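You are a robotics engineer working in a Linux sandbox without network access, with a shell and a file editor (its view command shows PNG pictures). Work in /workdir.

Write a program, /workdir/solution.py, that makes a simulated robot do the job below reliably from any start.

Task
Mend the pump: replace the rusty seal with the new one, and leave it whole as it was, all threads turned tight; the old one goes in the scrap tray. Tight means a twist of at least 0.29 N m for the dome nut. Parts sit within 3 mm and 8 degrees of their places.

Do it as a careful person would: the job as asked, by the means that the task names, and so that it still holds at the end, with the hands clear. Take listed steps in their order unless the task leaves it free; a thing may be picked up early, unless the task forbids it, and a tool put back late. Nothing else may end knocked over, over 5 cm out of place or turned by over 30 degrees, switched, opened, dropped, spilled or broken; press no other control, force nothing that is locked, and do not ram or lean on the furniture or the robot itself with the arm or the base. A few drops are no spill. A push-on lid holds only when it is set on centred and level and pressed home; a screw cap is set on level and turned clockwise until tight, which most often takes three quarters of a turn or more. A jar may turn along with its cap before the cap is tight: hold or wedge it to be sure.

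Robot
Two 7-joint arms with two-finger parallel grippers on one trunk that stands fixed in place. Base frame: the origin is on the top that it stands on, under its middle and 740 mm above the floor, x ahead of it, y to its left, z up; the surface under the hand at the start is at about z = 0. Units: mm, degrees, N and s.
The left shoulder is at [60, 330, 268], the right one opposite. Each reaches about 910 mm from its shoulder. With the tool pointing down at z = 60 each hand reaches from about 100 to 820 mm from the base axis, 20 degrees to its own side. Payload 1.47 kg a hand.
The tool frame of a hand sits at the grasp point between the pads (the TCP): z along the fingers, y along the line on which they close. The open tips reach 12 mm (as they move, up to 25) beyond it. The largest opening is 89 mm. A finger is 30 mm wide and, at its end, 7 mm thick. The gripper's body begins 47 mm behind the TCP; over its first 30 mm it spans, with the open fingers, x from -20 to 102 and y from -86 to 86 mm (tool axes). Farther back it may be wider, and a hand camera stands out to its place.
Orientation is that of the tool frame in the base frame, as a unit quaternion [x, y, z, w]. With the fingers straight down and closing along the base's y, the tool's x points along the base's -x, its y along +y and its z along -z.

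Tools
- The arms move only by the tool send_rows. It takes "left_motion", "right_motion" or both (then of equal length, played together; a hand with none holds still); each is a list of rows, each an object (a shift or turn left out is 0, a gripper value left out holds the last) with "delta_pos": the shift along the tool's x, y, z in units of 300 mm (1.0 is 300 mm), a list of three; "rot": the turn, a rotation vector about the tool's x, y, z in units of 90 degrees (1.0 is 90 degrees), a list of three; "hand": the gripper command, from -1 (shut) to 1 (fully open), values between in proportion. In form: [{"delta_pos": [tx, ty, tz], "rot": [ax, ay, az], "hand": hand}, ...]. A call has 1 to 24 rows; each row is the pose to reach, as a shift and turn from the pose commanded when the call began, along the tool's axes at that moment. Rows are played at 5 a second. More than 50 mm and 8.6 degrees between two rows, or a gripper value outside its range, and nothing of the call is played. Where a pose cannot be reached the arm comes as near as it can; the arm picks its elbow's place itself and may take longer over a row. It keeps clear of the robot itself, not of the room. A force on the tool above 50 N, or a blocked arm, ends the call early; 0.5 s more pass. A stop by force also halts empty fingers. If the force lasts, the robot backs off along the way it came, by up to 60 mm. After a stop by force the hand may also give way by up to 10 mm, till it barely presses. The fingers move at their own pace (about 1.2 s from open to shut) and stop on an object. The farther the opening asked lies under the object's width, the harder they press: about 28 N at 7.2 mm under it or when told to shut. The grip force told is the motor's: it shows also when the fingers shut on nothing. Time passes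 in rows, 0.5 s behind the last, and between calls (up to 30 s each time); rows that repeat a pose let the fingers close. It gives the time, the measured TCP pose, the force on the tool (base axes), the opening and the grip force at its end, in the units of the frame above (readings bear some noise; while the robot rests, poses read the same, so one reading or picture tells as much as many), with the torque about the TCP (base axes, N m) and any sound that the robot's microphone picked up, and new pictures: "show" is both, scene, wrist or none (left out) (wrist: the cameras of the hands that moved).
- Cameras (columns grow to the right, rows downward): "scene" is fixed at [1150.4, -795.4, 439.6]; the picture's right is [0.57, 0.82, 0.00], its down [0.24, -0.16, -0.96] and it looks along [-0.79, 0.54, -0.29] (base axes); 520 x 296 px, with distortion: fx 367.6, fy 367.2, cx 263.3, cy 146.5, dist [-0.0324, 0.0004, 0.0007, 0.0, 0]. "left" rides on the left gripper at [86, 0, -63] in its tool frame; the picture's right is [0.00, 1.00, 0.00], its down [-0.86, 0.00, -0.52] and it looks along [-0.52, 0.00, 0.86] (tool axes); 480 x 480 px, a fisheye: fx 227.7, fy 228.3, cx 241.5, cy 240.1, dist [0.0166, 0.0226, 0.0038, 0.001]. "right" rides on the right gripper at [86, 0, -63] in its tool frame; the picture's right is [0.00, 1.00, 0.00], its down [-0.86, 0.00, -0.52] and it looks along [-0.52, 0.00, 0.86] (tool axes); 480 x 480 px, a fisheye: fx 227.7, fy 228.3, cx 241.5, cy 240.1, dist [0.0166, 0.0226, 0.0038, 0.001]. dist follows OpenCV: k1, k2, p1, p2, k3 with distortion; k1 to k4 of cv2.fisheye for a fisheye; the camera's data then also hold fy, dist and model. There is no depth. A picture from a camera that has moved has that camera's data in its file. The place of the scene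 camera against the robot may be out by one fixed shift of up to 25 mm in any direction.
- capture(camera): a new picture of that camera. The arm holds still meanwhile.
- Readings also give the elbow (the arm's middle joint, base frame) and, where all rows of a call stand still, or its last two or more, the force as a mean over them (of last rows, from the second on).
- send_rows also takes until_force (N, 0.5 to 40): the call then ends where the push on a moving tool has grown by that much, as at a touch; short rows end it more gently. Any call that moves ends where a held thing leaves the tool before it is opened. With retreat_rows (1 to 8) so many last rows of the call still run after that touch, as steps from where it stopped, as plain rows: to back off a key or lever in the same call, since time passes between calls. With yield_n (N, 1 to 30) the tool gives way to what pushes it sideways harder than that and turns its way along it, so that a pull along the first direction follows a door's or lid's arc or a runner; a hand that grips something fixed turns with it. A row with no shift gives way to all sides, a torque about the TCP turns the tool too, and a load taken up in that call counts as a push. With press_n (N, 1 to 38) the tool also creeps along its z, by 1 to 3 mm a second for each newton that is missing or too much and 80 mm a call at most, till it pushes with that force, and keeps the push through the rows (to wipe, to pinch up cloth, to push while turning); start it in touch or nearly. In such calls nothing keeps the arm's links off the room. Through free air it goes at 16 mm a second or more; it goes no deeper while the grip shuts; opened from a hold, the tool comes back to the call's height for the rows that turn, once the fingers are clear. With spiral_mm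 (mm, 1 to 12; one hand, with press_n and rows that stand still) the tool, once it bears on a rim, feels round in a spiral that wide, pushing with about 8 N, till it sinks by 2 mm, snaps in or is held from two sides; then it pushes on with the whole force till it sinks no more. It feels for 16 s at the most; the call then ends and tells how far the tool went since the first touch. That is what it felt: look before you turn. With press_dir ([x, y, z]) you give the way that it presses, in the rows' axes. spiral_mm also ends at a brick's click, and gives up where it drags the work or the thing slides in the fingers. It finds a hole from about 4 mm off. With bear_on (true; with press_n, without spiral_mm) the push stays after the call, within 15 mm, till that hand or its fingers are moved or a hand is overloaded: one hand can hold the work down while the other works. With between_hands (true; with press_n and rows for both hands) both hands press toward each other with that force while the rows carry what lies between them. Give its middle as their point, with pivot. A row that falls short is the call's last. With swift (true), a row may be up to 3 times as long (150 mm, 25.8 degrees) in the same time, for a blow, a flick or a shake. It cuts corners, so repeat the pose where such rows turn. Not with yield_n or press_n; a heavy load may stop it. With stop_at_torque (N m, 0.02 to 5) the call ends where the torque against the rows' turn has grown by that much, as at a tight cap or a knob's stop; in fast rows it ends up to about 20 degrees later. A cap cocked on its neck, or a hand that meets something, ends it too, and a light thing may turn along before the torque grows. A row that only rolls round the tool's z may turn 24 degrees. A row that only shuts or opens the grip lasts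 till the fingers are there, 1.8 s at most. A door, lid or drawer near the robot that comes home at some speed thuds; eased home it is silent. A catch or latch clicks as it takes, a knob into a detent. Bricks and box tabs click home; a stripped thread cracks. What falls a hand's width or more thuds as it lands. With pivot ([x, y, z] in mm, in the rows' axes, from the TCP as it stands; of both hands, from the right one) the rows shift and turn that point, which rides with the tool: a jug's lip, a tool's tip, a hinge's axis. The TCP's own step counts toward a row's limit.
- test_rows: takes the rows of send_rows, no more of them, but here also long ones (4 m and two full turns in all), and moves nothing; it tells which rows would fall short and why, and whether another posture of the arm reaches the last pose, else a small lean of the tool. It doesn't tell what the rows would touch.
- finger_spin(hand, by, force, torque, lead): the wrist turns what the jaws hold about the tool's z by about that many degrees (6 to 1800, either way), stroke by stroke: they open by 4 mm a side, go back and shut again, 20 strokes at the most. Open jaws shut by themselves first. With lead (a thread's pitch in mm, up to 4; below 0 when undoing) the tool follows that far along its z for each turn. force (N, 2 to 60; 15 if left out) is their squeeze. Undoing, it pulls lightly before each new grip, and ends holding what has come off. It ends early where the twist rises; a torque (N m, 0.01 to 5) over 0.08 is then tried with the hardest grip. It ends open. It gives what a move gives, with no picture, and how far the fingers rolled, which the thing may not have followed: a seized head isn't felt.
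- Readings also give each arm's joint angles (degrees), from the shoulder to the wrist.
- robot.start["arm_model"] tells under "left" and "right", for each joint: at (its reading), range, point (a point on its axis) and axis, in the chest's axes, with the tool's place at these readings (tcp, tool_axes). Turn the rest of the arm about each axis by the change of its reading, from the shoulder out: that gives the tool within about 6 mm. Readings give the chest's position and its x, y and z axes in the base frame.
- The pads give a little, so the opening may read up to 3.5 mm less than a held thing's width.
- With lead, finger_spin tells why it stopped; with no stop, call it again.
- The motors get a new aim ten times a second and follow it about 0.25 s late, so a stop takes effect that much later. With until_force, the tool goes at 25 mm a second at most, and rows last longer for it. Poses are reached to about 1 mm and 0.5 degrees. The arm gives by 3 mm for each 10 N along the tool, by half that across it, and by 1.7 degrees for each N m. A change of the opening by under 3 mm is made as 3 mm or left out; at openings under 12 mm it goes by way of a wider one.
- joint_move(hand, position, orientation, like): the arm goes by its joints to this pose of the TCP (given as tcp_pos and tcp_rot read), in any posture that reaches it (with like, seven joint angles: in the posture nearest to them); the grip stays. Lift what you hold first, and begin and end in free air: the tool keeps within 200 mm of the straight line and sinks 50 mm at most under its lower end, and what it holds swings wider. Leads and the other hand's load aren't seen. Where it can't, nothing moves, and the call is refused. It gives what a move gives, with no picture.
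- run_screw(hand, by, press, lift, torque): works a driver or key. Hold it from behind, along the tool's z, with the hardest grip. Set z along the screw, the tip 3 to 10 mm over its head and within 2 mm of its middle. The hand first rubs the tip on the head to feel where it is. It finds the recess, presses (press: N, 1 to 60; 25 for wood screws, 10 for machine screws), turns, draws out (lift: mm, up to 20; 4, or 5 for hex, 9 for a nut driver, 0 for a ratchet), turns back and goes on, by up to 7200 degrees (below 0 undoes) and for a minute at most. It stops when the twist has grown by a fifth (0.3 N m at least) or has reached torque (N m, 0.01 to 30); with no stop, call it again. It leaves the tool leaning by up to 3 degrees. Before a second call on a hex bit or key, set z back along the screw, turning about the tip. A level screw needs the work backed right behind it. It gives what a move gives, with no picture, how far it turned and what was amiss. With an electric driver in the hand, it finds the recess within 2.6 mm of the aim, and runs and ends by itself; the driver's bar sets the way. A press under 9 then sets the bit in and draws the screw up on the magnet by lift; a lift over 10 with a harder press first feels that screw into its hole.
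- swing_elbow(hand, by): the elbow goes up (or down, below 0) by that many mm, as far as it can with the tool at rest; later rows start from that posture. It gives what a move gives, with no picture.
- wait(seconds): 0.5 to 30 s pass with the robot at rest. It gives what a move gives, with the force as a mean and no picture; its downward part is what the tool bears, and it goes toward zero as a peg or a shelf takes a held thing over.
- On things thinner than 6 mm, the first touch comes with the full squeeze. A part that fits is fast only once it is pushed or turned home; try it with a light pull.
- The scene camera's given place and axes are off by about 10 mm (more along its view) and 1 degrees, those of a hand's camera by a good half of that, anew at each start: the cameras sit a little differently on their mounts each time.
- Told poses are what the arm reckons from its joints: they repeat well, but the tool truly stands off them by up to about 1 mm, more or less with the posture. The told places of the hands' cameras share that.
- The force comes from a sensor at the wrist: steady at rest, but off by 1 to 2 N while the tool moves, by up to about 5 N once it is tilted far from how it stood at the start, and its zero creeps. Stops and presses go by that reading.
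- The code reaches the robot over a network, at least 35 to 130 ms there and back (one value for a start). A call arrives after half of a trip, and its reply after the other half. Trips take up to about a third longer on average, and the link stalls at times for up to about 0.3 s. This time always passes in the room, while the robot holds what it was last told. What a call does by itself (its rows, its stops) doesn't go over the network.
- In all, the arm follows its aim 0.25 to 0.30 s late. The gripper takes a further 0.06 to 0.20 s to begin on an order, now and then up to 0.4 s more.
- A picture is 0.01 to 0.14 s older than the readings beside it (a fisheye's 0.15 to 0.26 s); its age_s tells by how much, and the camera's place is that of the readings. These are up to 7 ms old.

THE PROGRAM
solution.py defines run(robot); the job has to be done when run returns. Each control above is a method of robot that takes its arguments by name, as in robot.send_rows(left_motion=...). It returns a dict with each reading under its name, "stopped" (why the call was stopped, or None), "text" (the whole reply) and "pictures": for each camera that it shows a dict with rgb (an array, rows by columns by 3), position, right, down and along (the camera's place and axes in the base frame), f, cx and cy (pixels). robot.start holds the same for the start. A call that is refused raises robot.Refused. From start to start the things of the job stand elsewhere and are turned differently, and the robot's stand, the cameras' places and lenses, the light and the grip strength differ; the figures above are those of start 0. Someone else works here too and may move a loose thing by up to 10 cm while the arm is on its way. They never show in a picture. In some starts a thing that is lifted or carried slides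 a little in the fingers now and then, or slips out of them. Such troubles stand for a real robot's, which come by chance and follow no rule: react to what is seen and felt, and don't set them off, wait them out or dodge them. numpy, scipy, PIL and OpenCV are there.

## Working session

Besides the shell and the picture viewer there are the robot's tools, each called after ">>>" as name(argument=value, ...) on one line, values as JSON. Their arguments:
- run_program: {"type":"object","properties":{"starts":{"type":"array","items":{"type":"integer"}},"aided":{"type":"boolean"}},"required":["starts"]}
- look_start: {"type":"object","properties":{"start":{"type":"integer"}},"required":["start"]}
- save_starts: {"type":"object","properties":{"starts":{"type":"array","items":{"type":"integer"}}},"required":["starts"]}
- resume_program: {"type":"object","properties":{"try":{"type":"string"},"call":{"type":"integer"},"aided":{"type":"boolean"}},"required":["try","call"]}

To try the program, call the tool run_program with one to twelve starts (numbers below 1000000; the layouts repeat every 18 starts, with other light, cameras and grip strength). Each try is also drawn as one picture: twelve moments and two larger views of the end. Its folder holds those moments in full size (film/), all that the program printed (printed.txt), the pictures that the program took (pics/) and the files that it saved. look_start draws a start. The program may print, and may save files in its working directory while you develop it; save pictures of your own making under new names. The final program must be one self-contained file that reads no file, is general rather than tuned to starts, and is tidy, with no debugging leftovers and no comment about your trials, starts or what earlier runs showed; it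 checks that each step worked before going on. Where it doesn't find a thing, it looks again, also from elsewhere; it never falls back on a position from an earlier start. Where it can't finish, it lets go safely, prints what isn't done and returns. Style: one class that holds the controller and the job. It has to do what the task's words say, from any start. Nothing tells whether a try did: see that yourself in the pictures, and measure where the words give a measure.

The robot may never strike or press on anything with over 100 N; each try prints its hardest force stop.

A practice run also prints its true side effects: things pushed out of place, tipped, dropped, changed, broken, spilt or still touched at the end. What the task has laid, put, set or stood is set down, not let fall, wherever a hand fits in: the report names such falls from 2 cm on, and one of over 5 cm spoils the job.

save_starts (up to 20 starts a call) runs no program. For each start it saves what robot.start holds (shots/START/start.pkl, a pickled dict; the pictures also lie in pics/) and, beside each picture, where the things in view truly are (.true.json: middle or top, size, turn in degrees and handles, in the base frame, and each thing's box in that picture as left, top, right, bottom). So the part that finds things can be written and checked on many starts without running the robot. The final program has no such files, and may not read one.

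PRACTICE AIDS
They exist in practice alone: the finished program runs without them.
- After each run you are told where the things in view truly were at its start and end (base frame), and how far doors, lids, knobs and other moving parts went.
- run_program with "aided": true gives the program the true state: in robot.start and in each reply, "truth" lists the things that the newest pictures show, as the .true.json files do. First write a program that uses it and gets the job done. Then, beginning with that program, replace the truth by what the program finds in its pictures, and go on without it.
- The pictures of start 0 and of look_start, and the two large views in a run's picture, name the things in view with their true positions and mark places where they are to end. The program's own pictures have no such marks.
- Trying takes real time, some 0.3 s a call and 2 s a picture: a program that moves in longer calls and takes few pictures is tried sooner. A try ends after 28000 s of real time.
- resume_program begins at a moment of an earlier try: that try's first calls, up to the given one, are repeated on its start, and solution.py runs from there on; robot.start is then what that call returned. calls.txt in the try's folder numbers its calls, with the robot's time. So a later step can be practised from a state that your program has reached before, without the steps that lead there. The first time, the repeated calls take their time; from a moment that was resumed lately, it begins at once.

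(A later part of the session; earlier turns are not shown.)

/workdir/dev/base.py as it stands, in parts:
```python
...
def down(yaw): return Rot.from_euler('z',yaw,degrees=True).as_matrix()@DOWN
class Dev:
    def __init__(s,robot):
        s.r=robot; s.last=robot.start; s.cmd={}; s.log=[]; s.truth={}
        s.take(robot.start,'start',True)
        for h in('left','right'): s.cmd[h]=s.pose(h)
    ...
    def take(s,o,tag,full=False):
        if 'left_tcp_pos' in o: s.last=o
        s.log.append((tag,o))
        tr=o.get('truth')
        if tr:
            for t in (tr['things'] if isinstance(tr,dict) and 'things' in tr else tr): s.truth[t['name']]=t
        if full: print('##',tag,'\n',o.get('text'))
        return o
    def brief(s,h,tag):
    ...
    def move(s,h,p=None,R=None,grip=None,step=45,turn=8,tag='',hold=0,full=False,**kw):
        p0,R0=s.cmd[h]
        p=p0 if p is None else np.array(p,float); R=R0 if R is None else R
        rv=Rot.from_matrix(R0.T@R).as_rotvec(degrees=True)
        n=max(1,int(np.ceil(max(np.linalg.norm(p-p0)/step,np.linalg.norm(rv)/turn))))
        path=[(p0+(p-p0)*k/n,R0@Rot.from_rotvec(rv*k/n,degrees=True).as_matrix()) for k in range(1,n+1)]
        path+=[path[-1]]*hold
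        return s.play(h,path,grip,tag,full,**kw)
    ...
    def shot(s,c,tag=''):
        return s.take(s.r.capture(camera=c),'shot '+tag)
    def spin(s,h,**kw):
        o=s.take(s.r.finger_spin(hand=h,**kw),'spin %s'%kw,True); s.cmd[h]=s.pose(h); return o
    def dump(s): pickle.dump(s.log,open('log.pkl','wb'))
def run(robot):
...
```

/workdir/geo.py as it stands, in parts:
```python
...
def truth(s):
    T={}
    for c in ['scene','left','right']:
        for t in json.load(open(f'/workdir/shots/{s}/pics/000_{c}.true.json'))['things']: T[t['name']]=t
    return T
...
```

```bash
cd /workdir; ls runs/002_start0 runs/002_start0/*/; cat runs/002_start0/calls.txt; head -c 5000 runs/002_start0/printed.txt | tail -c 4200; ls
```

```text
runs/002_start0:
calls.txt
film
film.png
log.pkl
pics
printed.txt
solution.py

runs/002_start0/film/:
00_0s.png
01_0s.png
02_6s.png
03_6s.png
04_6s.png
05_11s.png
06_11s.png
07_38s.png
08_38s.png
09_38s.png
10_38s.png
11_38s.png

runs/002_start0/pics/:
000_left.json
000_left.png
000_right.json
000_right.png
000_scene.json
000_scene.png
005_right.json
005_right.png
007_right.json
007_right.png
010_right.json
010_right.png
012_right.json
012_right.png
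014_right.json
014_right.png
016_right.json
016_right.png
019_right.json
019_right.png
1 2.0 s send_rows
2 4.1 s send_rows
3 5.8 s send_rows
4 5.8 s capture
5 8.8 s send_rows
6 9.0 s capture
7 10.8 s send_rows
8 10.9 s capture
9 11.7 s send_rows
10 11.8 s capture
11 13.6 s send_rows
12 13.7 s capture
13 15.5 s send_rows
14 15.6 s capture
15 38.0 s finger_spin
16 38.0 s capture
], 'size': [33.0, 33.0, 18.0], 'yaw': -23.0, 'tilt': 0, 'foot_top_z': [0.0, 18.0]}, {'name': 'impeller', 'centre': [389.0, -247.0, 133.0], 'size': [56.0, 56.0, 18.0], 'yaw': 135.0, 'tilt': 0, 'foot_top_z': [124.0, 142.0]}, {'name': 'dome nut', 'centre': [389.0, -247.0, 152.0], 'size': [20.0, 17.0, 20.0], 'yaw': 135.0, 'tilt': 0, 'foot_top_z': [142.0, 162.0]}, {'name': 'rusty seal', 'centre': [389.0, -247.0, 115.0], 'size': [33.0, 33.0, 18.0], 'yaw': 135.0, 'tilt': 0, 'foot_top_z': [106.0, 124.0]}, {'name': 'scrap tray', 'top': [537.0, -481.0, 4.0], 'size': [128.0, 98.0], 'yaw': 135.0}, {'name': 'leaflet', 'centre': [340.0, -646.0, 133.0], 'size': [420.0, 193.0, 265.0], 'yaw': 136.0, 'tilt': 0, 'foot_top_z': [0.0, 265.0]}, {'name': 'spares board', 'centre': [198.0, -85.0, 6.0], 'size': [150.0, 190.0, 12.0], 'yaw': 135.0, 'tilt': 0, 'foot_top_z': [0.0, 12.0]}, {'name': 'coolant pump', 'centre': [389.0, -247.0, 76.0], 'size': [150.0, 150.0, 152.0], 'yaw': 135.0, 'tilt': 0, 'foot_top_z': [0.0, 152.0]}]
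['Refused', 'start']
left away t 2.0 p [249.9, 200.3, 389.6] cmd [250. 200. 390.] F [0.3, 0.0, -0.1] T [0.0, 0.04, 0.0] w 88.9 0.0 j [41.3, -46.0, -3.7, 127.5, -2.6, 98.4, -141.6] stop None
above t 4.1 p [388.9, -246.1, 400.1] cmd [ 389. -247.  400.] F [0.2, 0.0, 0.2] T [-0.02, 0.02, 0.01] w 88.9 0.0 j [-44.7, -36.2, 38.2, 111.5, 21.4, 97.7, 170.7] stop None
above t 5.8 p [388.4, -246.9, 199.6] cmd [ 389. -247.  200.] F [0.0, 0.1, -0.1] T [-0.02, 0.0, 0.01] w 88.9 0.2 j [-49.2, -43.9, 54.7, 142.6, 36.8, 70.9, 162.5] stop None
dict_keys(['stopped', 'text', 'taken', 'truth', 'pictures']) taken
yaw90 t 8.8 p [389.0, -247.2, 200.0] cmd [ 389. -247.  200.] F [0.2, 0.0, -0.2] T [-0.01, 0.04, 0.0] w 88.9 0.1 j [-30.3, -31.6, 40.4, 144.0, 22.3, 62.9, 84.9] stop None
yaw135 t 10.8 p [388.7, -246.7, 199.8] cmd [ 389. -247.  200.] F [0.0, 0.0, 0.0] T [-0.01, 0.0, -0.01] w 88.9 0.0 j [-21.6, -28.6, 33.0, 144.4, 17.1, 61.1, 44.8] stop None
low t 11.7 p [388.4, -247.6, 160.1] cmd [ 389. -247.  160.] F [0.1, -0.1, -0.3] T [0.0, 0.02, -0.01] w 88.9 0.0 j [-21.8, -24.7, 35.1, 148.6, 17.2, 53.3, 45.4] stop None
low t 13.6 p [389.1, -246.6, 156.3] cmd [ 389. -247.  156.] F [2.0, 2.1, 0.1] T [-0.01, -0.11, -0.04] w 56.2 28.3 j [-21.8, -24.3, 35.4, 149.0, 17.3, 52.3, 45.5] stop None
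## shut 
 t: 15.5
left_tcp_pos: [250.1, 199.5, 389.8]
left_tcp_rot: [0.0, 1.0, 0.0, 0.0]
left_force: [0.3, 0.3, -0.2]
left_mean force: [0.36, 0.01, -0.1]
left_ft_torque: [-0.04, 0.04, 0.0]
left_gripper_width: 88.9
left_gripper_force: 0.1
left_joint angles: [41.3, -45.9, -3.6, 127.3, -2.6, 98.5, -141.6]
left_elbow: [-68.2, 447.0, 510.1]
right_tcp_pos: [389.0, -246.6, 156.2]
right_tcp_rot: [0.924, -0.384, 0.002, 0.0]
right_force: [2.5, 2.6, 0.0]
right_mean force: [2.39, 2.32, 0.19]
right_ft_torque: [0.02, -0.23, -0.03]
right_gripper_width: 56.2
right_gripper_force: 27.3
right_joint angles: [-21.7, -24.3, 35.3, 149.0, 17.3, 52.2, 45.5]
right_elbow: [-4.1, -272.1, 553.0]
right joints allow a turn about the tool's z of: [160.0, -240.0]
chest position: [0.2, 0.0, 268.1]
chest axes: [[1.0, 0.0, 0.0], [0.0, 1.0, 0.0], [0.0, 0.0, 1.0]]
shut t 15.5 p [389.0, -246.6, 156.2] cmd [ 389. -247.  156.] F [2.5, 2.6, 0.0] T [0.02, -0.23, -0.03] w 56.2 27.3 j [-21.7, -24.3, 35.3, 149.0, 17.3, 52.2, 45.5] stop None
## spin {'by': -360, 'force': 30, 'torque': 1.0, 'lead': -1.5} 
 t: 38.0
left_tcp_pos: [250.1, 199.5, 389.8]
left_tcp_rot: [0.0, 1.0, 0.0, 0.0]
left_force: [0.5, -0.1, 0.1]
left_mean force: [0.37, 0.03, -0.08]
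left_ft_torque: [0.01, 0.08, 0.0]
left_gripper_width: 88.9
left_gripper_force: 0.0
left_joint angles: [41.3, -45.9, -3.6, 127.3, -2.6, 98.5, -141.6]
left_elbow: [-68.2, 447.0, 510.1]
right_tcp_pos: [389.7, -246.2, 163.5]
right_tcp_rot: [0.683, 0.73, 0.001, 0.001]
right_force: [0.8, 0.3, 0.1]
right_mean force: [1.38, 0.73, 0.26]
right_ft_torque: [-0.03, 0.03, 0.01]
right_gripper_width: 21.8
right_gripper_force: 27.9
right_joint angles: [5.4, -20.8, 8.7, 148.8, 3.9, 51.7, -82.7]
right_elbow: [4.0, -327.0, 560.0]
chest position: [0.2, 0.0, 268.1]
chest axes: [[1.0, 0.0, 0.0], [0.0, 1.0, 0.0], [0.0, 0.0, 1.0]]
fingers rolled: -174.0
strokes: 2
stopped: the grip shut on nothing
dev
geo.py
ov0a.png
ov0b.png
ov1a.png
ov1b.png
ov2a.png
ov2b.png
pics
runs
shots
solution.py
start0
tmp.png
```

View /workdir/runs/002_start0/film.png

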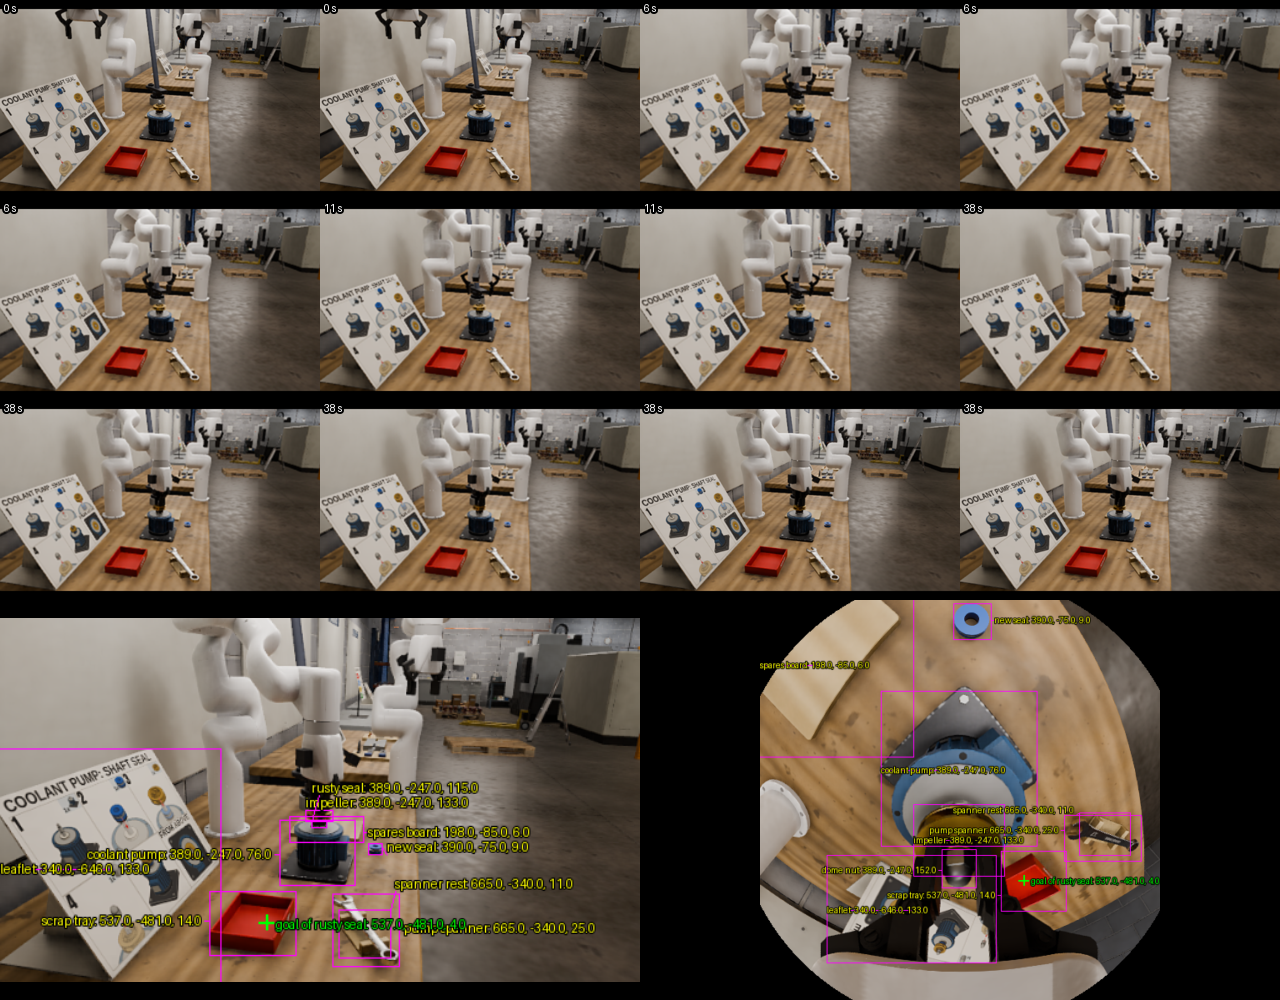

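```bash
cd /workdir; cat > mont.py <<'E'
import sys,glob,cv2,numpy as np
# mont.py out cols scale [x0,y0,x1,y1] files...
out,cols,sc=sys.argv[1],int(sys.argv[2]),float(sys.argv[3]); a=sys.argv[4:]; box=None
if ',' in a[0]: box=list(map(int,a[0].split(','))); a=a[1:]
ims=[]
for f in a:
    im=cv2.imread(f)
    if box: im=im[box[1]:box[3],box[0]:box[2]]
    im=cv2.resize(im,None,fx=sc,fy=sc,interpolation=cv2.INTER_CUBIC)
    cv2.putText(im,f.split('/')[-1][:-4],(3,14),0,.5,(0,255,255),1); ims.append(im)
H=max(i.shape[0] for i in ims);W=max(i.shape[1] for i in ims)
n=-(-len(ims)//cols); M=np.zeros((n*H,cols*W,3),np.uint8)
for k,i in enumerate(ims): M[k//cols*H:k//cols*H+i.shape[0],k%cols*W:k%cols*W+i.shape[1]]=i
cv2.imwrite(out,M)
E
python3 mont.py tmp.png 3 1.1 runs/002_start0/pics/0{05,07,10,12,14,19}_right.png
```

```text
(no output)
```

View /workdir/tmp.png

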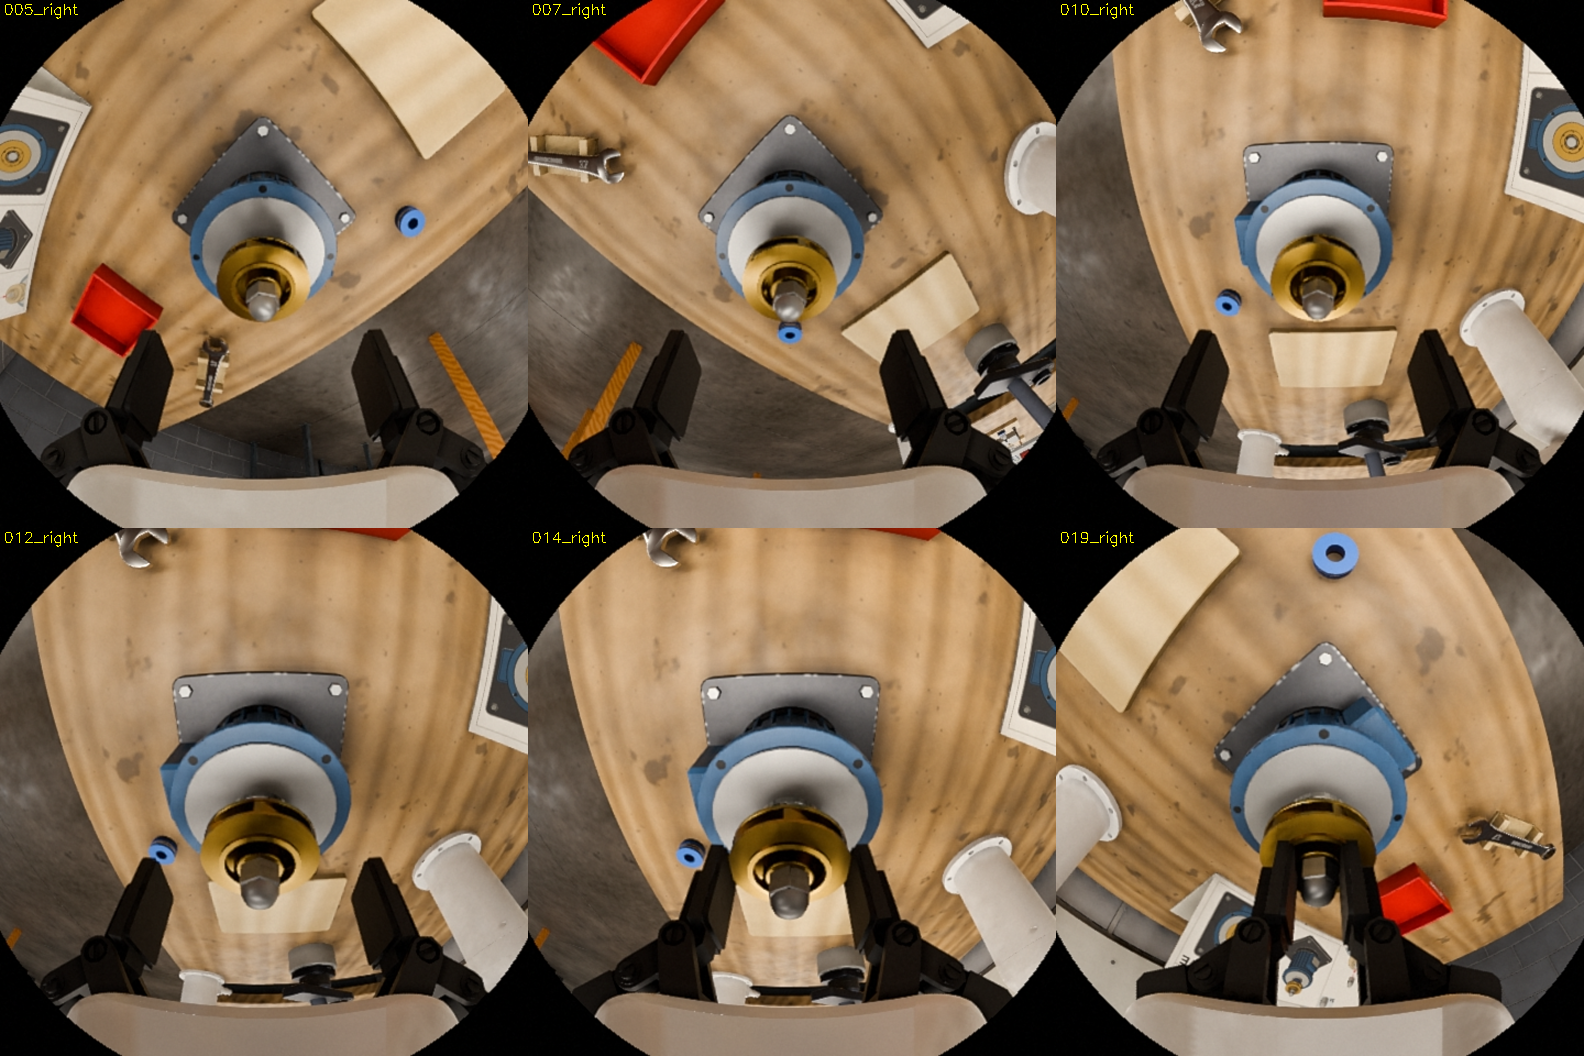

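```bash
cd /workdir; python3 - <<'E'
s=open('dev/base.py').read()
s=s.replace("if full: print('##',tag,'\\n',o.get('text'))","""if full: print('##',tag,' | '.join(l for l in o.get('text').split('\\n') if not l.startswith(('left','chest','right_elbow'))))
        elif 'left_tcp_pos' in o:
            x=[l for l in o.get('text').split('\\n') if not l.startswith(('left','chest','right','t:'))]
            if x: print('   !',x)""")
s=s.replace("s.take(robot.start,'start',True)","s.take(robot.start,'start')")
s=s.replace("    def dump(s)","""    def where(s,*names):
        for n,t in s.truth.items():
            if any(k in n for k in names): print('      T',n,t.get('centre'),t['yaw'],t.get('tilt'))
    def dump(s)""")
open('dev/base.py','w').write(s)
E
cat > dev/e2.py <<'E'
def exp(d):
    c=np.array(d.truth['dome nut']['centre'],float)
    d.move('left',[250,200,390],tag='left away')
    h='right'
    d.move(h,[c[0],c[1],400],down(135),tag='above')
    d.move(h,[c[0],c[1],200],down(135),tag='above',grip=30)
    d.move(h,[c[0],c[1],169],down(135),tag='low',hold=2); d.shot(h)
    d.move(h,grip=0,hold=5,tag='shut',full=True); d.shot(h)
    for k in range(6):
        d.move(h,R=down(135+3*(k+1)),tag='turn',hold=2)
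    d.shot(h); d.where('nut','imp')
    for k in range(8):
        o=d.spin(h,by=-360,force=30,torque=1.0,lead=-1.5); d.shot(h); d.where('nut','imp')
        if 'stopped:' in o['text']: break
E
cat dev/base.py dev/e2.py > solution.py
```

```text
(no output)
```

>>> run_program(starts=[0], aided=true)

```text
start 0: the program ran to its end; ended at 213 s after 26 calls; force stops 0; side effects: pump nut is still touched; picture: runs/003_start0/film.png
truly, at the start (base frame, mm): new seal middle [390.0, -75.0, 9.0], turned -23.0 degrees; impeller middle [389.0, -247.0, 133.0], turned 135.0 degrees; dome nut middle [389.0, -247.0, 152.0], turned 135.0 degrees; rusty seal middle [389.0, -247.0, 115.0], turned 135.0 degrees; scrap tray top [537.0, -481.0, 4.0], turned 135.0 degrees; leaflet middle [340.0, -646.0, 133.0], turned 136.0 degrees; spares board middle [198.0, -85.0, 6.0], turned 135.0 degrees; coolant pump middle [389.0, -247.0, 76.0], turned 135.0 degrees
truly, at the end (base frame, mm): new seal middle [390.0, -75.0, 9.0], turned -23.0 degrees; impeller middle [389.0, -247.0, 133.0], turned 135.0 degrees; dome nut middle [389.0, -248.0, 165.0], turned 155.0 degrees; rusty seal middle [389.0, -247.0, 115.0], turned 135.0 degrees; scrap tray top [537.0, -481.0, 4.0], turned 135.0 degrees; coolant pump middle [389.0, -247.0, 76.0], turned 135.0 degrees; spares board middle [198.0, -85.0, 6.0], turned 135.0 degrees; pump spanner middle [665.0, -340.0, 25.0], turned 166.0 degrees; scrap tray middle [537.0, -481.0, 14.0], turned 135.0 degrees; spanner rest middle [665.0, -340.0, 11.0], turned 166.0 degrees; leaflet middle [340.0, -646.0, 133.0], turned 136.0 degrees
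, 0.0] | right_force: [0.0, 0.2, -0.2] | right_mean force: [0.08, 0.07, -0.22] | right_ft_torque: [-0.03, 0.0, 0.0] | right_gripper_width: 26.5 | right_gripper_force: 0.0 | right_joint angles: [60.3, -29.2, -43.7, 146.8, -23.8, 57.8, -119.5] | fingers rolled: -360.0 | strokes: 3
      T impeller [389.0, -247.0, 133.0] 135.0 0
      T dome nut [389.0, -247.0, 155.0] 153.0 0
## spin {'by': -360, 'force': 30, 'torque': 1.0, 'lead': -1.5} t: 112.5 | right_tcp_pos: [390.2, -246.9, 172.6] | right_tcp_rot: [0.227, 0.974, -0.004, 0.004] | right_force: [0.2, 0.2, 0.1] | right_mean force: [0.13, 0.17, 0.11] | right_ft_torque: [-0.04, 0.03, 0.0] | right_gripper_width: 26.5 | right_gripper_force: 0.1 | right_joint angles: [60.0, -29.3, -43.3, 146.8, -24.1, 57.7, -119.7] | fingers rolled: -360.0 | strokes: 3
      T impeller [389.0, -247.0, 133.0] 135.0 0
      T dome nut [389.0, -247.0, 156.0] 153.0 0
## spin {'by': -360, 'force': 30, 'torque': 1.0, 'lead': -1.5} t: 146.3 | right_tcp_pos: [389.1, -246.6, 174.3] | right_tcp_rot: [0.225, 0.974, -0.003, 0.007] | right_force: [0.2, 0.5, 0.1] | right_mean force: [0.18, 0.37, 0.13] | right_ft_torque: [-0.09, 0.03, 0.0] | right_gripper_width: 26.5 | right_gripper_force: 0.0 | right_joint angles: [59.6, -29.9, -42.6, 147.1, -24.5, 57.8, -119.5] | fingers rolled: -360.0 | strokes: 3
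      T impeller [389.0, -247.0, 133.0] 135.0 0
      T dome nut [389.0, -247.0, 158.0] 154.0 0
## spin {'by': -360, 'force': 30, 'torque': 1.0, 'lead': -1.5} t: 180.4 | right_tcp_pos: [389.2, -247.1, 175.1] | right_tcp_rot: [0.223, 0.975, -0.002, 0.01] | right_force: [0.3, 0.4, 0.2] | right_mean force: [0.27, 0.4, 0.13] | right_ft_torque: [-0.07, 0.04, 0.0] | right_gripper_width: 26.5 | right_gripper_force: 0.0 | right_joint angles: [59.8, -30.4, -42.7, 147.2, -25.0, 57.8, -119.3] | fingers rolled: -360.0 | strokes: 3
      T impeller [389.0, -247.0, 133.0] 135.0 0
      T dome nut [389.0, -247.0, 159.0] 154.0 0
## spin {'by': -360, 'force': 30, 'torque': 1.0, 'lead': -1.5} t: 212.5 | right_tcp_pos: [389.0, -247.3, 180.9] | right_tcp_rot: [0.217, 0.976, -0.001, 0.01] | right_force: [0.2, 0.4, -0.2] | right_ft_torque: [-0.09, 0.04, 0.0] | right_gripper_width: 16.8 | right_gripper_force: 27.9 | right_joint angles: [60.4, -31.5, -42.9, 146.7, -25.4, 59.1, -119.6] | fingers rolled: -360.0 | strokes: 3 | stopped: it has come off its thread and is still held
      T impeller [389.0, -247.0, 133.0] 135.0 0
      T dome nut [389.0, -248.0, 165.0] 155.0 0
```

```bash
cd /workdir; head -c 5000 runs/003_start0/printed.txt; cat runs/003_start0/calls.txt
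```

```text
left away t 1.9 p [249.9, 200.1, 390.3] cmd [250. 200. 390.] F [0.3, -0.2, -0.3] T [0.03, 0.03, 0.0] w 88.9 0.0 j [41.3, -45.9, -3.7, 127.3, -2.6, 98.5, -141.6] stop None
above t 6.0 p [388.5, -246.4, 400.2] cmd [ 389. -247.  400.] F [0.1, 0.2, 0.3] T [-0.02, 0.01, 0.0] w 88.9 0.0 j [-9.8, -26.5, 17.4, 112.5, 7.3, 92.9, 51.2] stop None
above t 7.6 p [388.6, -246.7, 199.3] cmd [ 389. -247.  200.] F [0.0, 0.0, -0.3] T [0.0, 0.03, 0.0] w 29.6 0.1 j [-8.1, -25.4, 20.6, 144.7, 10.1, 59.7, 50.6] stop None
low t 8.8 p [388.6, -247.1, 169.1] cmd [ 389. -247.  169.] F [0.0, -0.1, 0.0] T [0.01, 0.0, 0.0] w 29.6 0.0 j [-8.0, -22.8, 21.5, 148.1, 10.2, 53.6, 50.9] stop None
## shut t: 11.4 | right_tcp_pos: [389.0, -246.8, 169.2] | right_tcp_rot: [0.924, -0.383, 0.001, -0.001] | right_force: [2.2, 1.9, 0.1] | right_mean force: [1.07, 1.13, 0.12] | right_ft_torque: [0.01, 0.02, 0.0] | right_gripper_width: 16.8 | right_gripper_force: 27.8 | right_joint angles: [-8.0, -22.8, 21.5, 148.1, 10.2, 53.5, 50.9] | right joints allow a turn about the tool's z of: [170.0, -240.0]
shut t 11.4 p [389.0, -246.8, 169.2] cmd [ 389. -247.  169.] F [2.2, 1.9, 0.1] T [0.01, 0.02, 0.0] w 16.8 27.8 j [-8.0, -22.8, 21.5, 148.1, 10.2, 53.5, 50.9] stop None
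turn t 12.7 p [389.1, -247.0, 169.2] cmd [ 389. -247.  169.] F [0.4, 0.4, 0.5] T [-0.05, 0.01, -0.38] w 17.2 27.9 j [-7.6, -22.7, 21.1, 148.1, 10.1, 53.5, 48.5] stop None
turn t 13.9 p [389.1, -247.1, 169.2] cmd [ 389. -247.  169.] F [-0.1, 0.1, 0.3] T [-0.1, -0.04, -0.27] w 17.2 28.3 j [-7.0, -22.6, 20.5, 148.1, 9.8, 53.4, 45.4] stop None
turn t 15.1 p [389.1, -247.1, 169.2] cmd [ 389. -247.  169.] F [0.2, 0.4, 0.1] T [-0.05, 0.02, -0.07] w 17.2 28.1 j [-6.5, -22.6, 20.0, 148.2, 9.6, 53.4, 42.8] stop None
turn t 16.3 p [389.1, -247.1, 169.2] cmd [ 389. -247.  169.] F [0.0, -0.2, 0.3] T [0.07, 0.03, -0.15] w 17.2 27.9 j [-5.9, -22.5, 19.5, 148.2, 9.3, 53.4, 39.7] stop None
turn t 17.7 p [389.1, -247.1, 169.3] cmd [ 389. -247.  169.] F [0.2, 0.3, 0.2] T [0.02, 0.04, -0.08] w 17.2 27.6 j [-5.4, -22.4, 18.9, 148.2, 9.0, 53.3, 36.8] stop None
turn t 19.1 p [389.1, -247.2, 169.3] cmd [ 389. -247.  169.] F [0.1, 0.3, 0.3] T [-0.04, 0.05, 0.02] w 17.2 28.0 j [-4.9, -22.4, 18.4, 148.2, 8.8, 53.3, 33.9] stop None
      T impeller [389.0, -247.0, 133.0] 135.0 0
      T dome nut [389.0, -247.0, 152.0] 151.0 0
## spin {'by': -360, 'force': 30, 'torque': 1.0, 'lead': -1.5} t: 44.4 | right_tcp_pos: [389.1, -246.6, 170.4] | right_tcp_rot: [0.233, 0.973, 0.0, 0.0] | right_force: [0.1, 0.0, -0.1] | right_mean force: [0.16, -0.05, 0.01] | right_ft_torque: [-0.01, 0.02, 0.0] | right_gripper_width: 26.5 | right_gripper_force: 0.1 | right_joint angles: [60.4, -29.5, -43.9, 147.0, -23.9, 57.4, -119.3] | fingers rolled: -360.0 | strokes: 3
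      T impeller [389.0, -247.0, 133.0] 135.0 0
      T dome nut [389.0, -247.0, 153.0] 153.0 0
## spin {'by': -360, 'force': 30, 'torque': 1.0, 'lead': -1.5} t: 78.5 | right_tcp_pos: [389.6, -247.1, 171.6] | right_tcp_rot: [0.231, 0.973, -0.003, 0.0] | right_force: [0.0, 0.2, -0.2] | right_mean force: [0.08, 0.07, -0.22] | right_ft_torque: [-0.03, 0.0, 0.0] | right_gripper_width: 26.5 | right_gripper_force: 0.0 | right_joint angles: [60.3, -29.2, -43.7, 146.8, -23.8, 57.8, -119.5] | fingers rolled: -360.0 | strokes: 3
      T impeller [389.0, -247.0, 133.0] 135.0 0
      T dome nut [389.0, -247.0, 155.0] 153.0 0
## spin {'by': -360, 'force': 30, 'torque': 1.0, 'lead': -1.5} t: 112.5 | right_tcp_pos: [390.2, -246.9, 172.6] | right_tcp_rot: [0.227, 0.974, -0.004, 0.004] | right_force: [0.2, 0.2, 0.1] | right_mean force: [0.13, 0.17, 0.11] | right_ft_torque: [-0.04, 0.03, 0.0] | right_gripper_width: 26.5 | right_gripper_force: 0.1 | right_joint angles: [60.0, -29.3, -43.3, 146.8, -24.1, 57.7, -119.7] | fingers rolled: -360.0 | strokes: 3
      T impeller [389.0, -247.0, 133.0] 135.0 0
      T dome nut [389.0, -247.0, 156.0] 153.0 0
## spin {'by': -360, 'force': 30, 'torque': 1.0, 'lead': -1.5} t: 146.3 | right_tcp_pos: [389.1, -246.6, 174.3] | right_tcp_rot: [0.225, 0.974, -0.003, 0.007] | right_force: [0.2, 0.5, 0.1] | right_mean force: [0.18, 0.37, 0.13] | right_ft_torque: [-0.09, 0.03, 0.0] | right_gripper_width: 26.5 | right_gripper_force: 0.0 | right_joint angles: [59.6, -29.9, -42.6, 147.1, -24.5, 57.8, -119.5] | fingers rolled: -360.0 | strokes: 3
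      T impeller [389.0, -247.0, 133.0] 135.0 0
      T dome nut [389.0, -247.0, 158.0] 154.0 0
## spin {'by': -360, 'force': 30, 'torque': 1.0, 'lead': -1.5} t: 180.4 | right_tcp_pos: [389.2, -247.1, 175.1] | right_tcp_rot: [0.223, 0.975, -0.002, 0.01] | right_force: [0.3, 0.4, 0.2] | right_mean force: [0.27, 0.4, 0.13] | right_ft_torque: [-0.07, 0.04, 0.0] | right_gripper_width: 26.5 | right_gripper_force: 0.0 | right_joint angles: [59.8, -30.4, -42.7, 147.2, -25.0, 57.8, -119.3] | fingers rolled: -360.0 | strokes: 3
      T impeller [389.0, -247.0, 133.0] 135.0 0
      T dome nut [389.0, -247.0, 159.0] 154.0 0
## spin {'by': -361 1.9 s send_rows
2 6.0 s send_rows
3 7.6 s send_rows
4 8.8 s send_rows
5 8.9 s capture
6 11.4 s send_rows
7 11.4 s capture
8 12.7 s send_rows
9 13.9 s send_rows
10 15.1 s send_rows
11 16.3 s send_rows
12 17.7 s send_rows
13 19.1 s send_rows
14 19.1 s capture
15 44.4 s finger_spin
16 44.4 s capture
17 78.5 s finger_spin
18 78.5 s capture
19 112.5 s finger_spin
20 112.6 s capture
21 146.3 s finger_spin
22 146.4 s capture
23 180.4 s finger_spin
24 180.5 s capture
25 212.5 s finger_spin
26 212.5 s capture
```

```bash
cd /workdir; cat > dev/e3.py <<'E'
def exp(d):
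    h='right'; c=np.array([389.,-247]); Y=down(135)
    def at(xy,z): return [xy[0],xy[1],z]
    d.move(h,at(c,215),down(200),tag='lift nut'); d.shot(h); d.where('nut')
    d.move(h,at(c,215),Y,tag='turn')
    A=np.array([240.,-60]);B=np.array([170.,-110]); 
    d.move(h,at(A,215),Y,tag='carry'); d.shot(h); d.where('nut')
    d.move(h,at(A,50),Y,tag='down')
    d.move(h,at(A,30),Y,tag='touch',until_force=3,step=2,full=True); d.shot(h); d.where('nut')
    d.move(h,grip=40,hold=3,tag='open'); d.move(h,at(A,90),tag='up'); d.shot(h); d.where('nut')
    d.move(h,at(A,215),grip=75); d.move(h,at(c,215)); d.move(h,at(c,180)); d.shot(h)
    d.move(h,at(c,147.5),hold=2); d.move(h,grip=0,hold=3,tag='grip imp',full=True); d.shot(h)
    for z in(149,151,154,158,165,172,180,200): d.move(h,at(c,z),tag='lift imp',hold=2,step=3)
    d.shot(h); d.where('imp','rusty')
    d.move(h,at(B,200),Y,tag='carry'); d.move(h,at(B,48),Y,tag='down')
    d.move(h,at(B,28),Y,tag='touch',until_force=3,step=2,full=True); d.shot(h); d.where('imp')
    d.move(h,grip=80,hold=3,tag='open'); d.move(h,at(B,90),tag='up'); d.shot(h); d.where('imp')
    d.move(h,at(B,215),grip=55); d.move(h,at(c,215)); d.move(h,at(c,180)); d.shot(h)
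    d.move(h,at(c,133),hold=2); d.shot(h); d.move(h,grip=0,hold=3,tag='grip seal',full=True); d.shot(h)
    for z in(134,135,137,139,141,144,148,154,162,172,185,200): d.move(h,at(c,z),tag='lift seal',hold=2,step=3)
    d.shot(h); d.where('rusty')
    T=np.array([537.,-481])
    d.move(h,at(T,200),Y,tag='carry'); d.shot(h); d.move(h,at(T,42),Y,tag='down')
    d.move(h,at(T,22),Y,tag='touch',until_force=3,step=2,full=True); d.shot(h); d.where('rusty')
    d.move(h,grip=50,hold=3,tag='open'); d.move(h,at(T,90),tag='up'); d.shot(h); d.where('rusty')
    d.move(h,at(T,215)); d.move(h,at(c,215)); d.move(h,at(c,185)); d.shot(h)
E
cat dev/base.py dev/e3.py > solution.py
```

```text
(no output)
```

>>> resume_program(try="003_start0", call=25, aided=true)

```text
start 0: the program ran to its end; ended at 302 s after 67 calls; force stops 6, the hardest at 58 N; side effects: none; picture: runs/004_start0/film.png
truly, at the start (base frame, mm): new seal middle [390.0, -75.0, 9.0], turned -23.0 degrees; impeller middle [389.0, -247.0, 133.0], turned 135.0 degrees; dome nut middle [389.0, -247.0, 152.0], turned 135.0 degrees; rusty seal middle [389.0, -247.0, 115.0], turned 135.0 degrees; scrap tray top [537.0, -481.0, 4.0], turned 135.0 degrees; leaflet middle [340.0, -646.0, 133.0], turned 136.0 degrees; spares board middle [198.0, -85.0, 6.0], turned 135.0 degrees; coolant pump middle [389.0, -247.0, 76.0], turned 135.0 degrees
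truly, at the end (base frame, mm): new seal middle [390.0, -75.0, 9.0], turned -23.0 degrees; impeller middle [389.0, -247.0, 133.0], turned 135.0 degrees; dome nut middle [240.0, -60.0, 22.0], turned -45.0 degrees; rusty seal middle [389.0, -247.0, 115.0], turned 135.0 degrees; scrap tray top [545.0, -473.0, 4.0], turned 135.0 degrees; coolant pump middle [389.0, -247.0, 76.0], turned 135.0 degrees; spares board middle [198.0, -84.0, 6.0], turned 135.0 degrees; pump spanner middle [665.0, -340.0, 25.0], turned 166.0 degrees; scrap tray middle [545.0, -473.0, 14.0], turned 135.0 degrees; spanner rest middle [665.0, -340.0, 11.0], turned 166.0 degrees; leaflet middle [340.0, -646.0, 133.0], turned 136.0 degrees
41.1] cmd [ 537. -481.   42.] F [0.0, 0.3, 0.1] T [-0.06, 0.01, -0.01] w 0.0 22.7 j [-2.4, 23.3, -15.5, 121.2, 10.1, 36.8, 20.2] stop None
## touch t: 294.6 | right_tcp_pos: [537.4, -481.1, 29.2] | right_tcp_rot: [0.924, -0.382, 0.0, 0.0] | right_force: [0.1, 0.2, 0.6] | right_ft_torque: [-0.04, 0.01, 0.0] | right_gripper_width: 0.0 | right_gripper_force: 23.2 | right_joint angles: [-2.7, 24.9, -14.9, 121.3, 10.8, 35.1, 19.6] | right joints allow a turn about the tool's z of: [190.0, -240.0] | hardest press of base, trunk or arm so far: 33 N | stops so far: 8, the hardest at 58 N | stopped in row 9 (right hand): the force on the tool changed by as much as was asked; the commanded pose now lies on the row's line, as far along as the tool got
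touch t 294.6 p [537.4, -481.1, 29.2] cmd [ 537.4 -481.1   29.2] F [0.1, 0.2, 0.6] T [-0.04, 0.01, 0.0] w 0.0 23.2 j [-2.7, 24.9, -14.9, 121.3, 10.8, 35.1, 19.6] stop stopped in row 9 (right hand): the force on the tool changed by as much as was asked; the commanded pose now lies on the row's line, as far along as the tool got
      T rusty seal [389.0, -247.0, 115.0] 135.0 0
   ! ['hardest press of base, trunk or arm so far: 33 N', 'stops so far: 8, the hardest at 58 N']
open t 296.9 p [536.9, -481.1, 28.8] cmd [ 537.4 -481.1   29.2] F [0.0, 0.0, 0.2] T [-0.02, 0.0, -0.01] w 49.5 0.0 j [-2.7, 24.7, -14.9, 121.6, 10.8, 34.8, 19.6] stop None
   ! ['hardest press of base, trunk or arm so far: 33 N', 'stops so far: 8, the hardest at 58 N']
up t 298.0 p [536.3, -481.2, 89.7] cmd [ 537. -481.   90.] F [0.1, 0.1, -0.3] T [-0.03, 0.03, 0.0] w 49.5 0.1 j [-1.2, 17.2, -17.0, 120.6, 7.2, 43.1, 22.1] stop None
      T rusty seal [389.0, -247.0, 115.0] 135.0 0
   ! ['hardest press of base, trunk or arm so far: 33 N', 'stops so far: 8, the hardest at 58 N']
 t 299.2 p [535.8, -480.8, 214.7] cmd [ 537. -481.  215.] F [0.1, 0.3, 0.0] T [-0.05, 0.02, -0.01] w 49.5 0.1 j [-0.1, 6.5, -18.2, 111.8, 2.3, 61.9, 25.6] stop None
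   ! ['hardest press of base, trunk or arm so far: 33 N', 'stops so far: 8, the hardest at 58 N']
 t 301.4 p [388.7, -246.3, 214.6] cmd [ 389. -247.  215.] F [0.1, -0.1, 0.1] T [0.01, 0.02, 0.0] w 49.5 0.0 j [12.7, -24.8, 1.5, 143.2, 0.7, 61.5, 58.6] stop None
   ! ['hardest press of base, trunk or arm so far: 33 N', 'stops so far: 8, the hardest at 58 N']
 t 302.2 p [388.9, -246.3, 184.9] cmd [ 389. -247.  185.] F [0.2, 0.0, -0.3] T [-0.02, 0.03, 0.0] w 49.5 0.1 j [12.5, -22.6, 1.6, 146.5, 0.8, 56.1, 58.5] stop None
```

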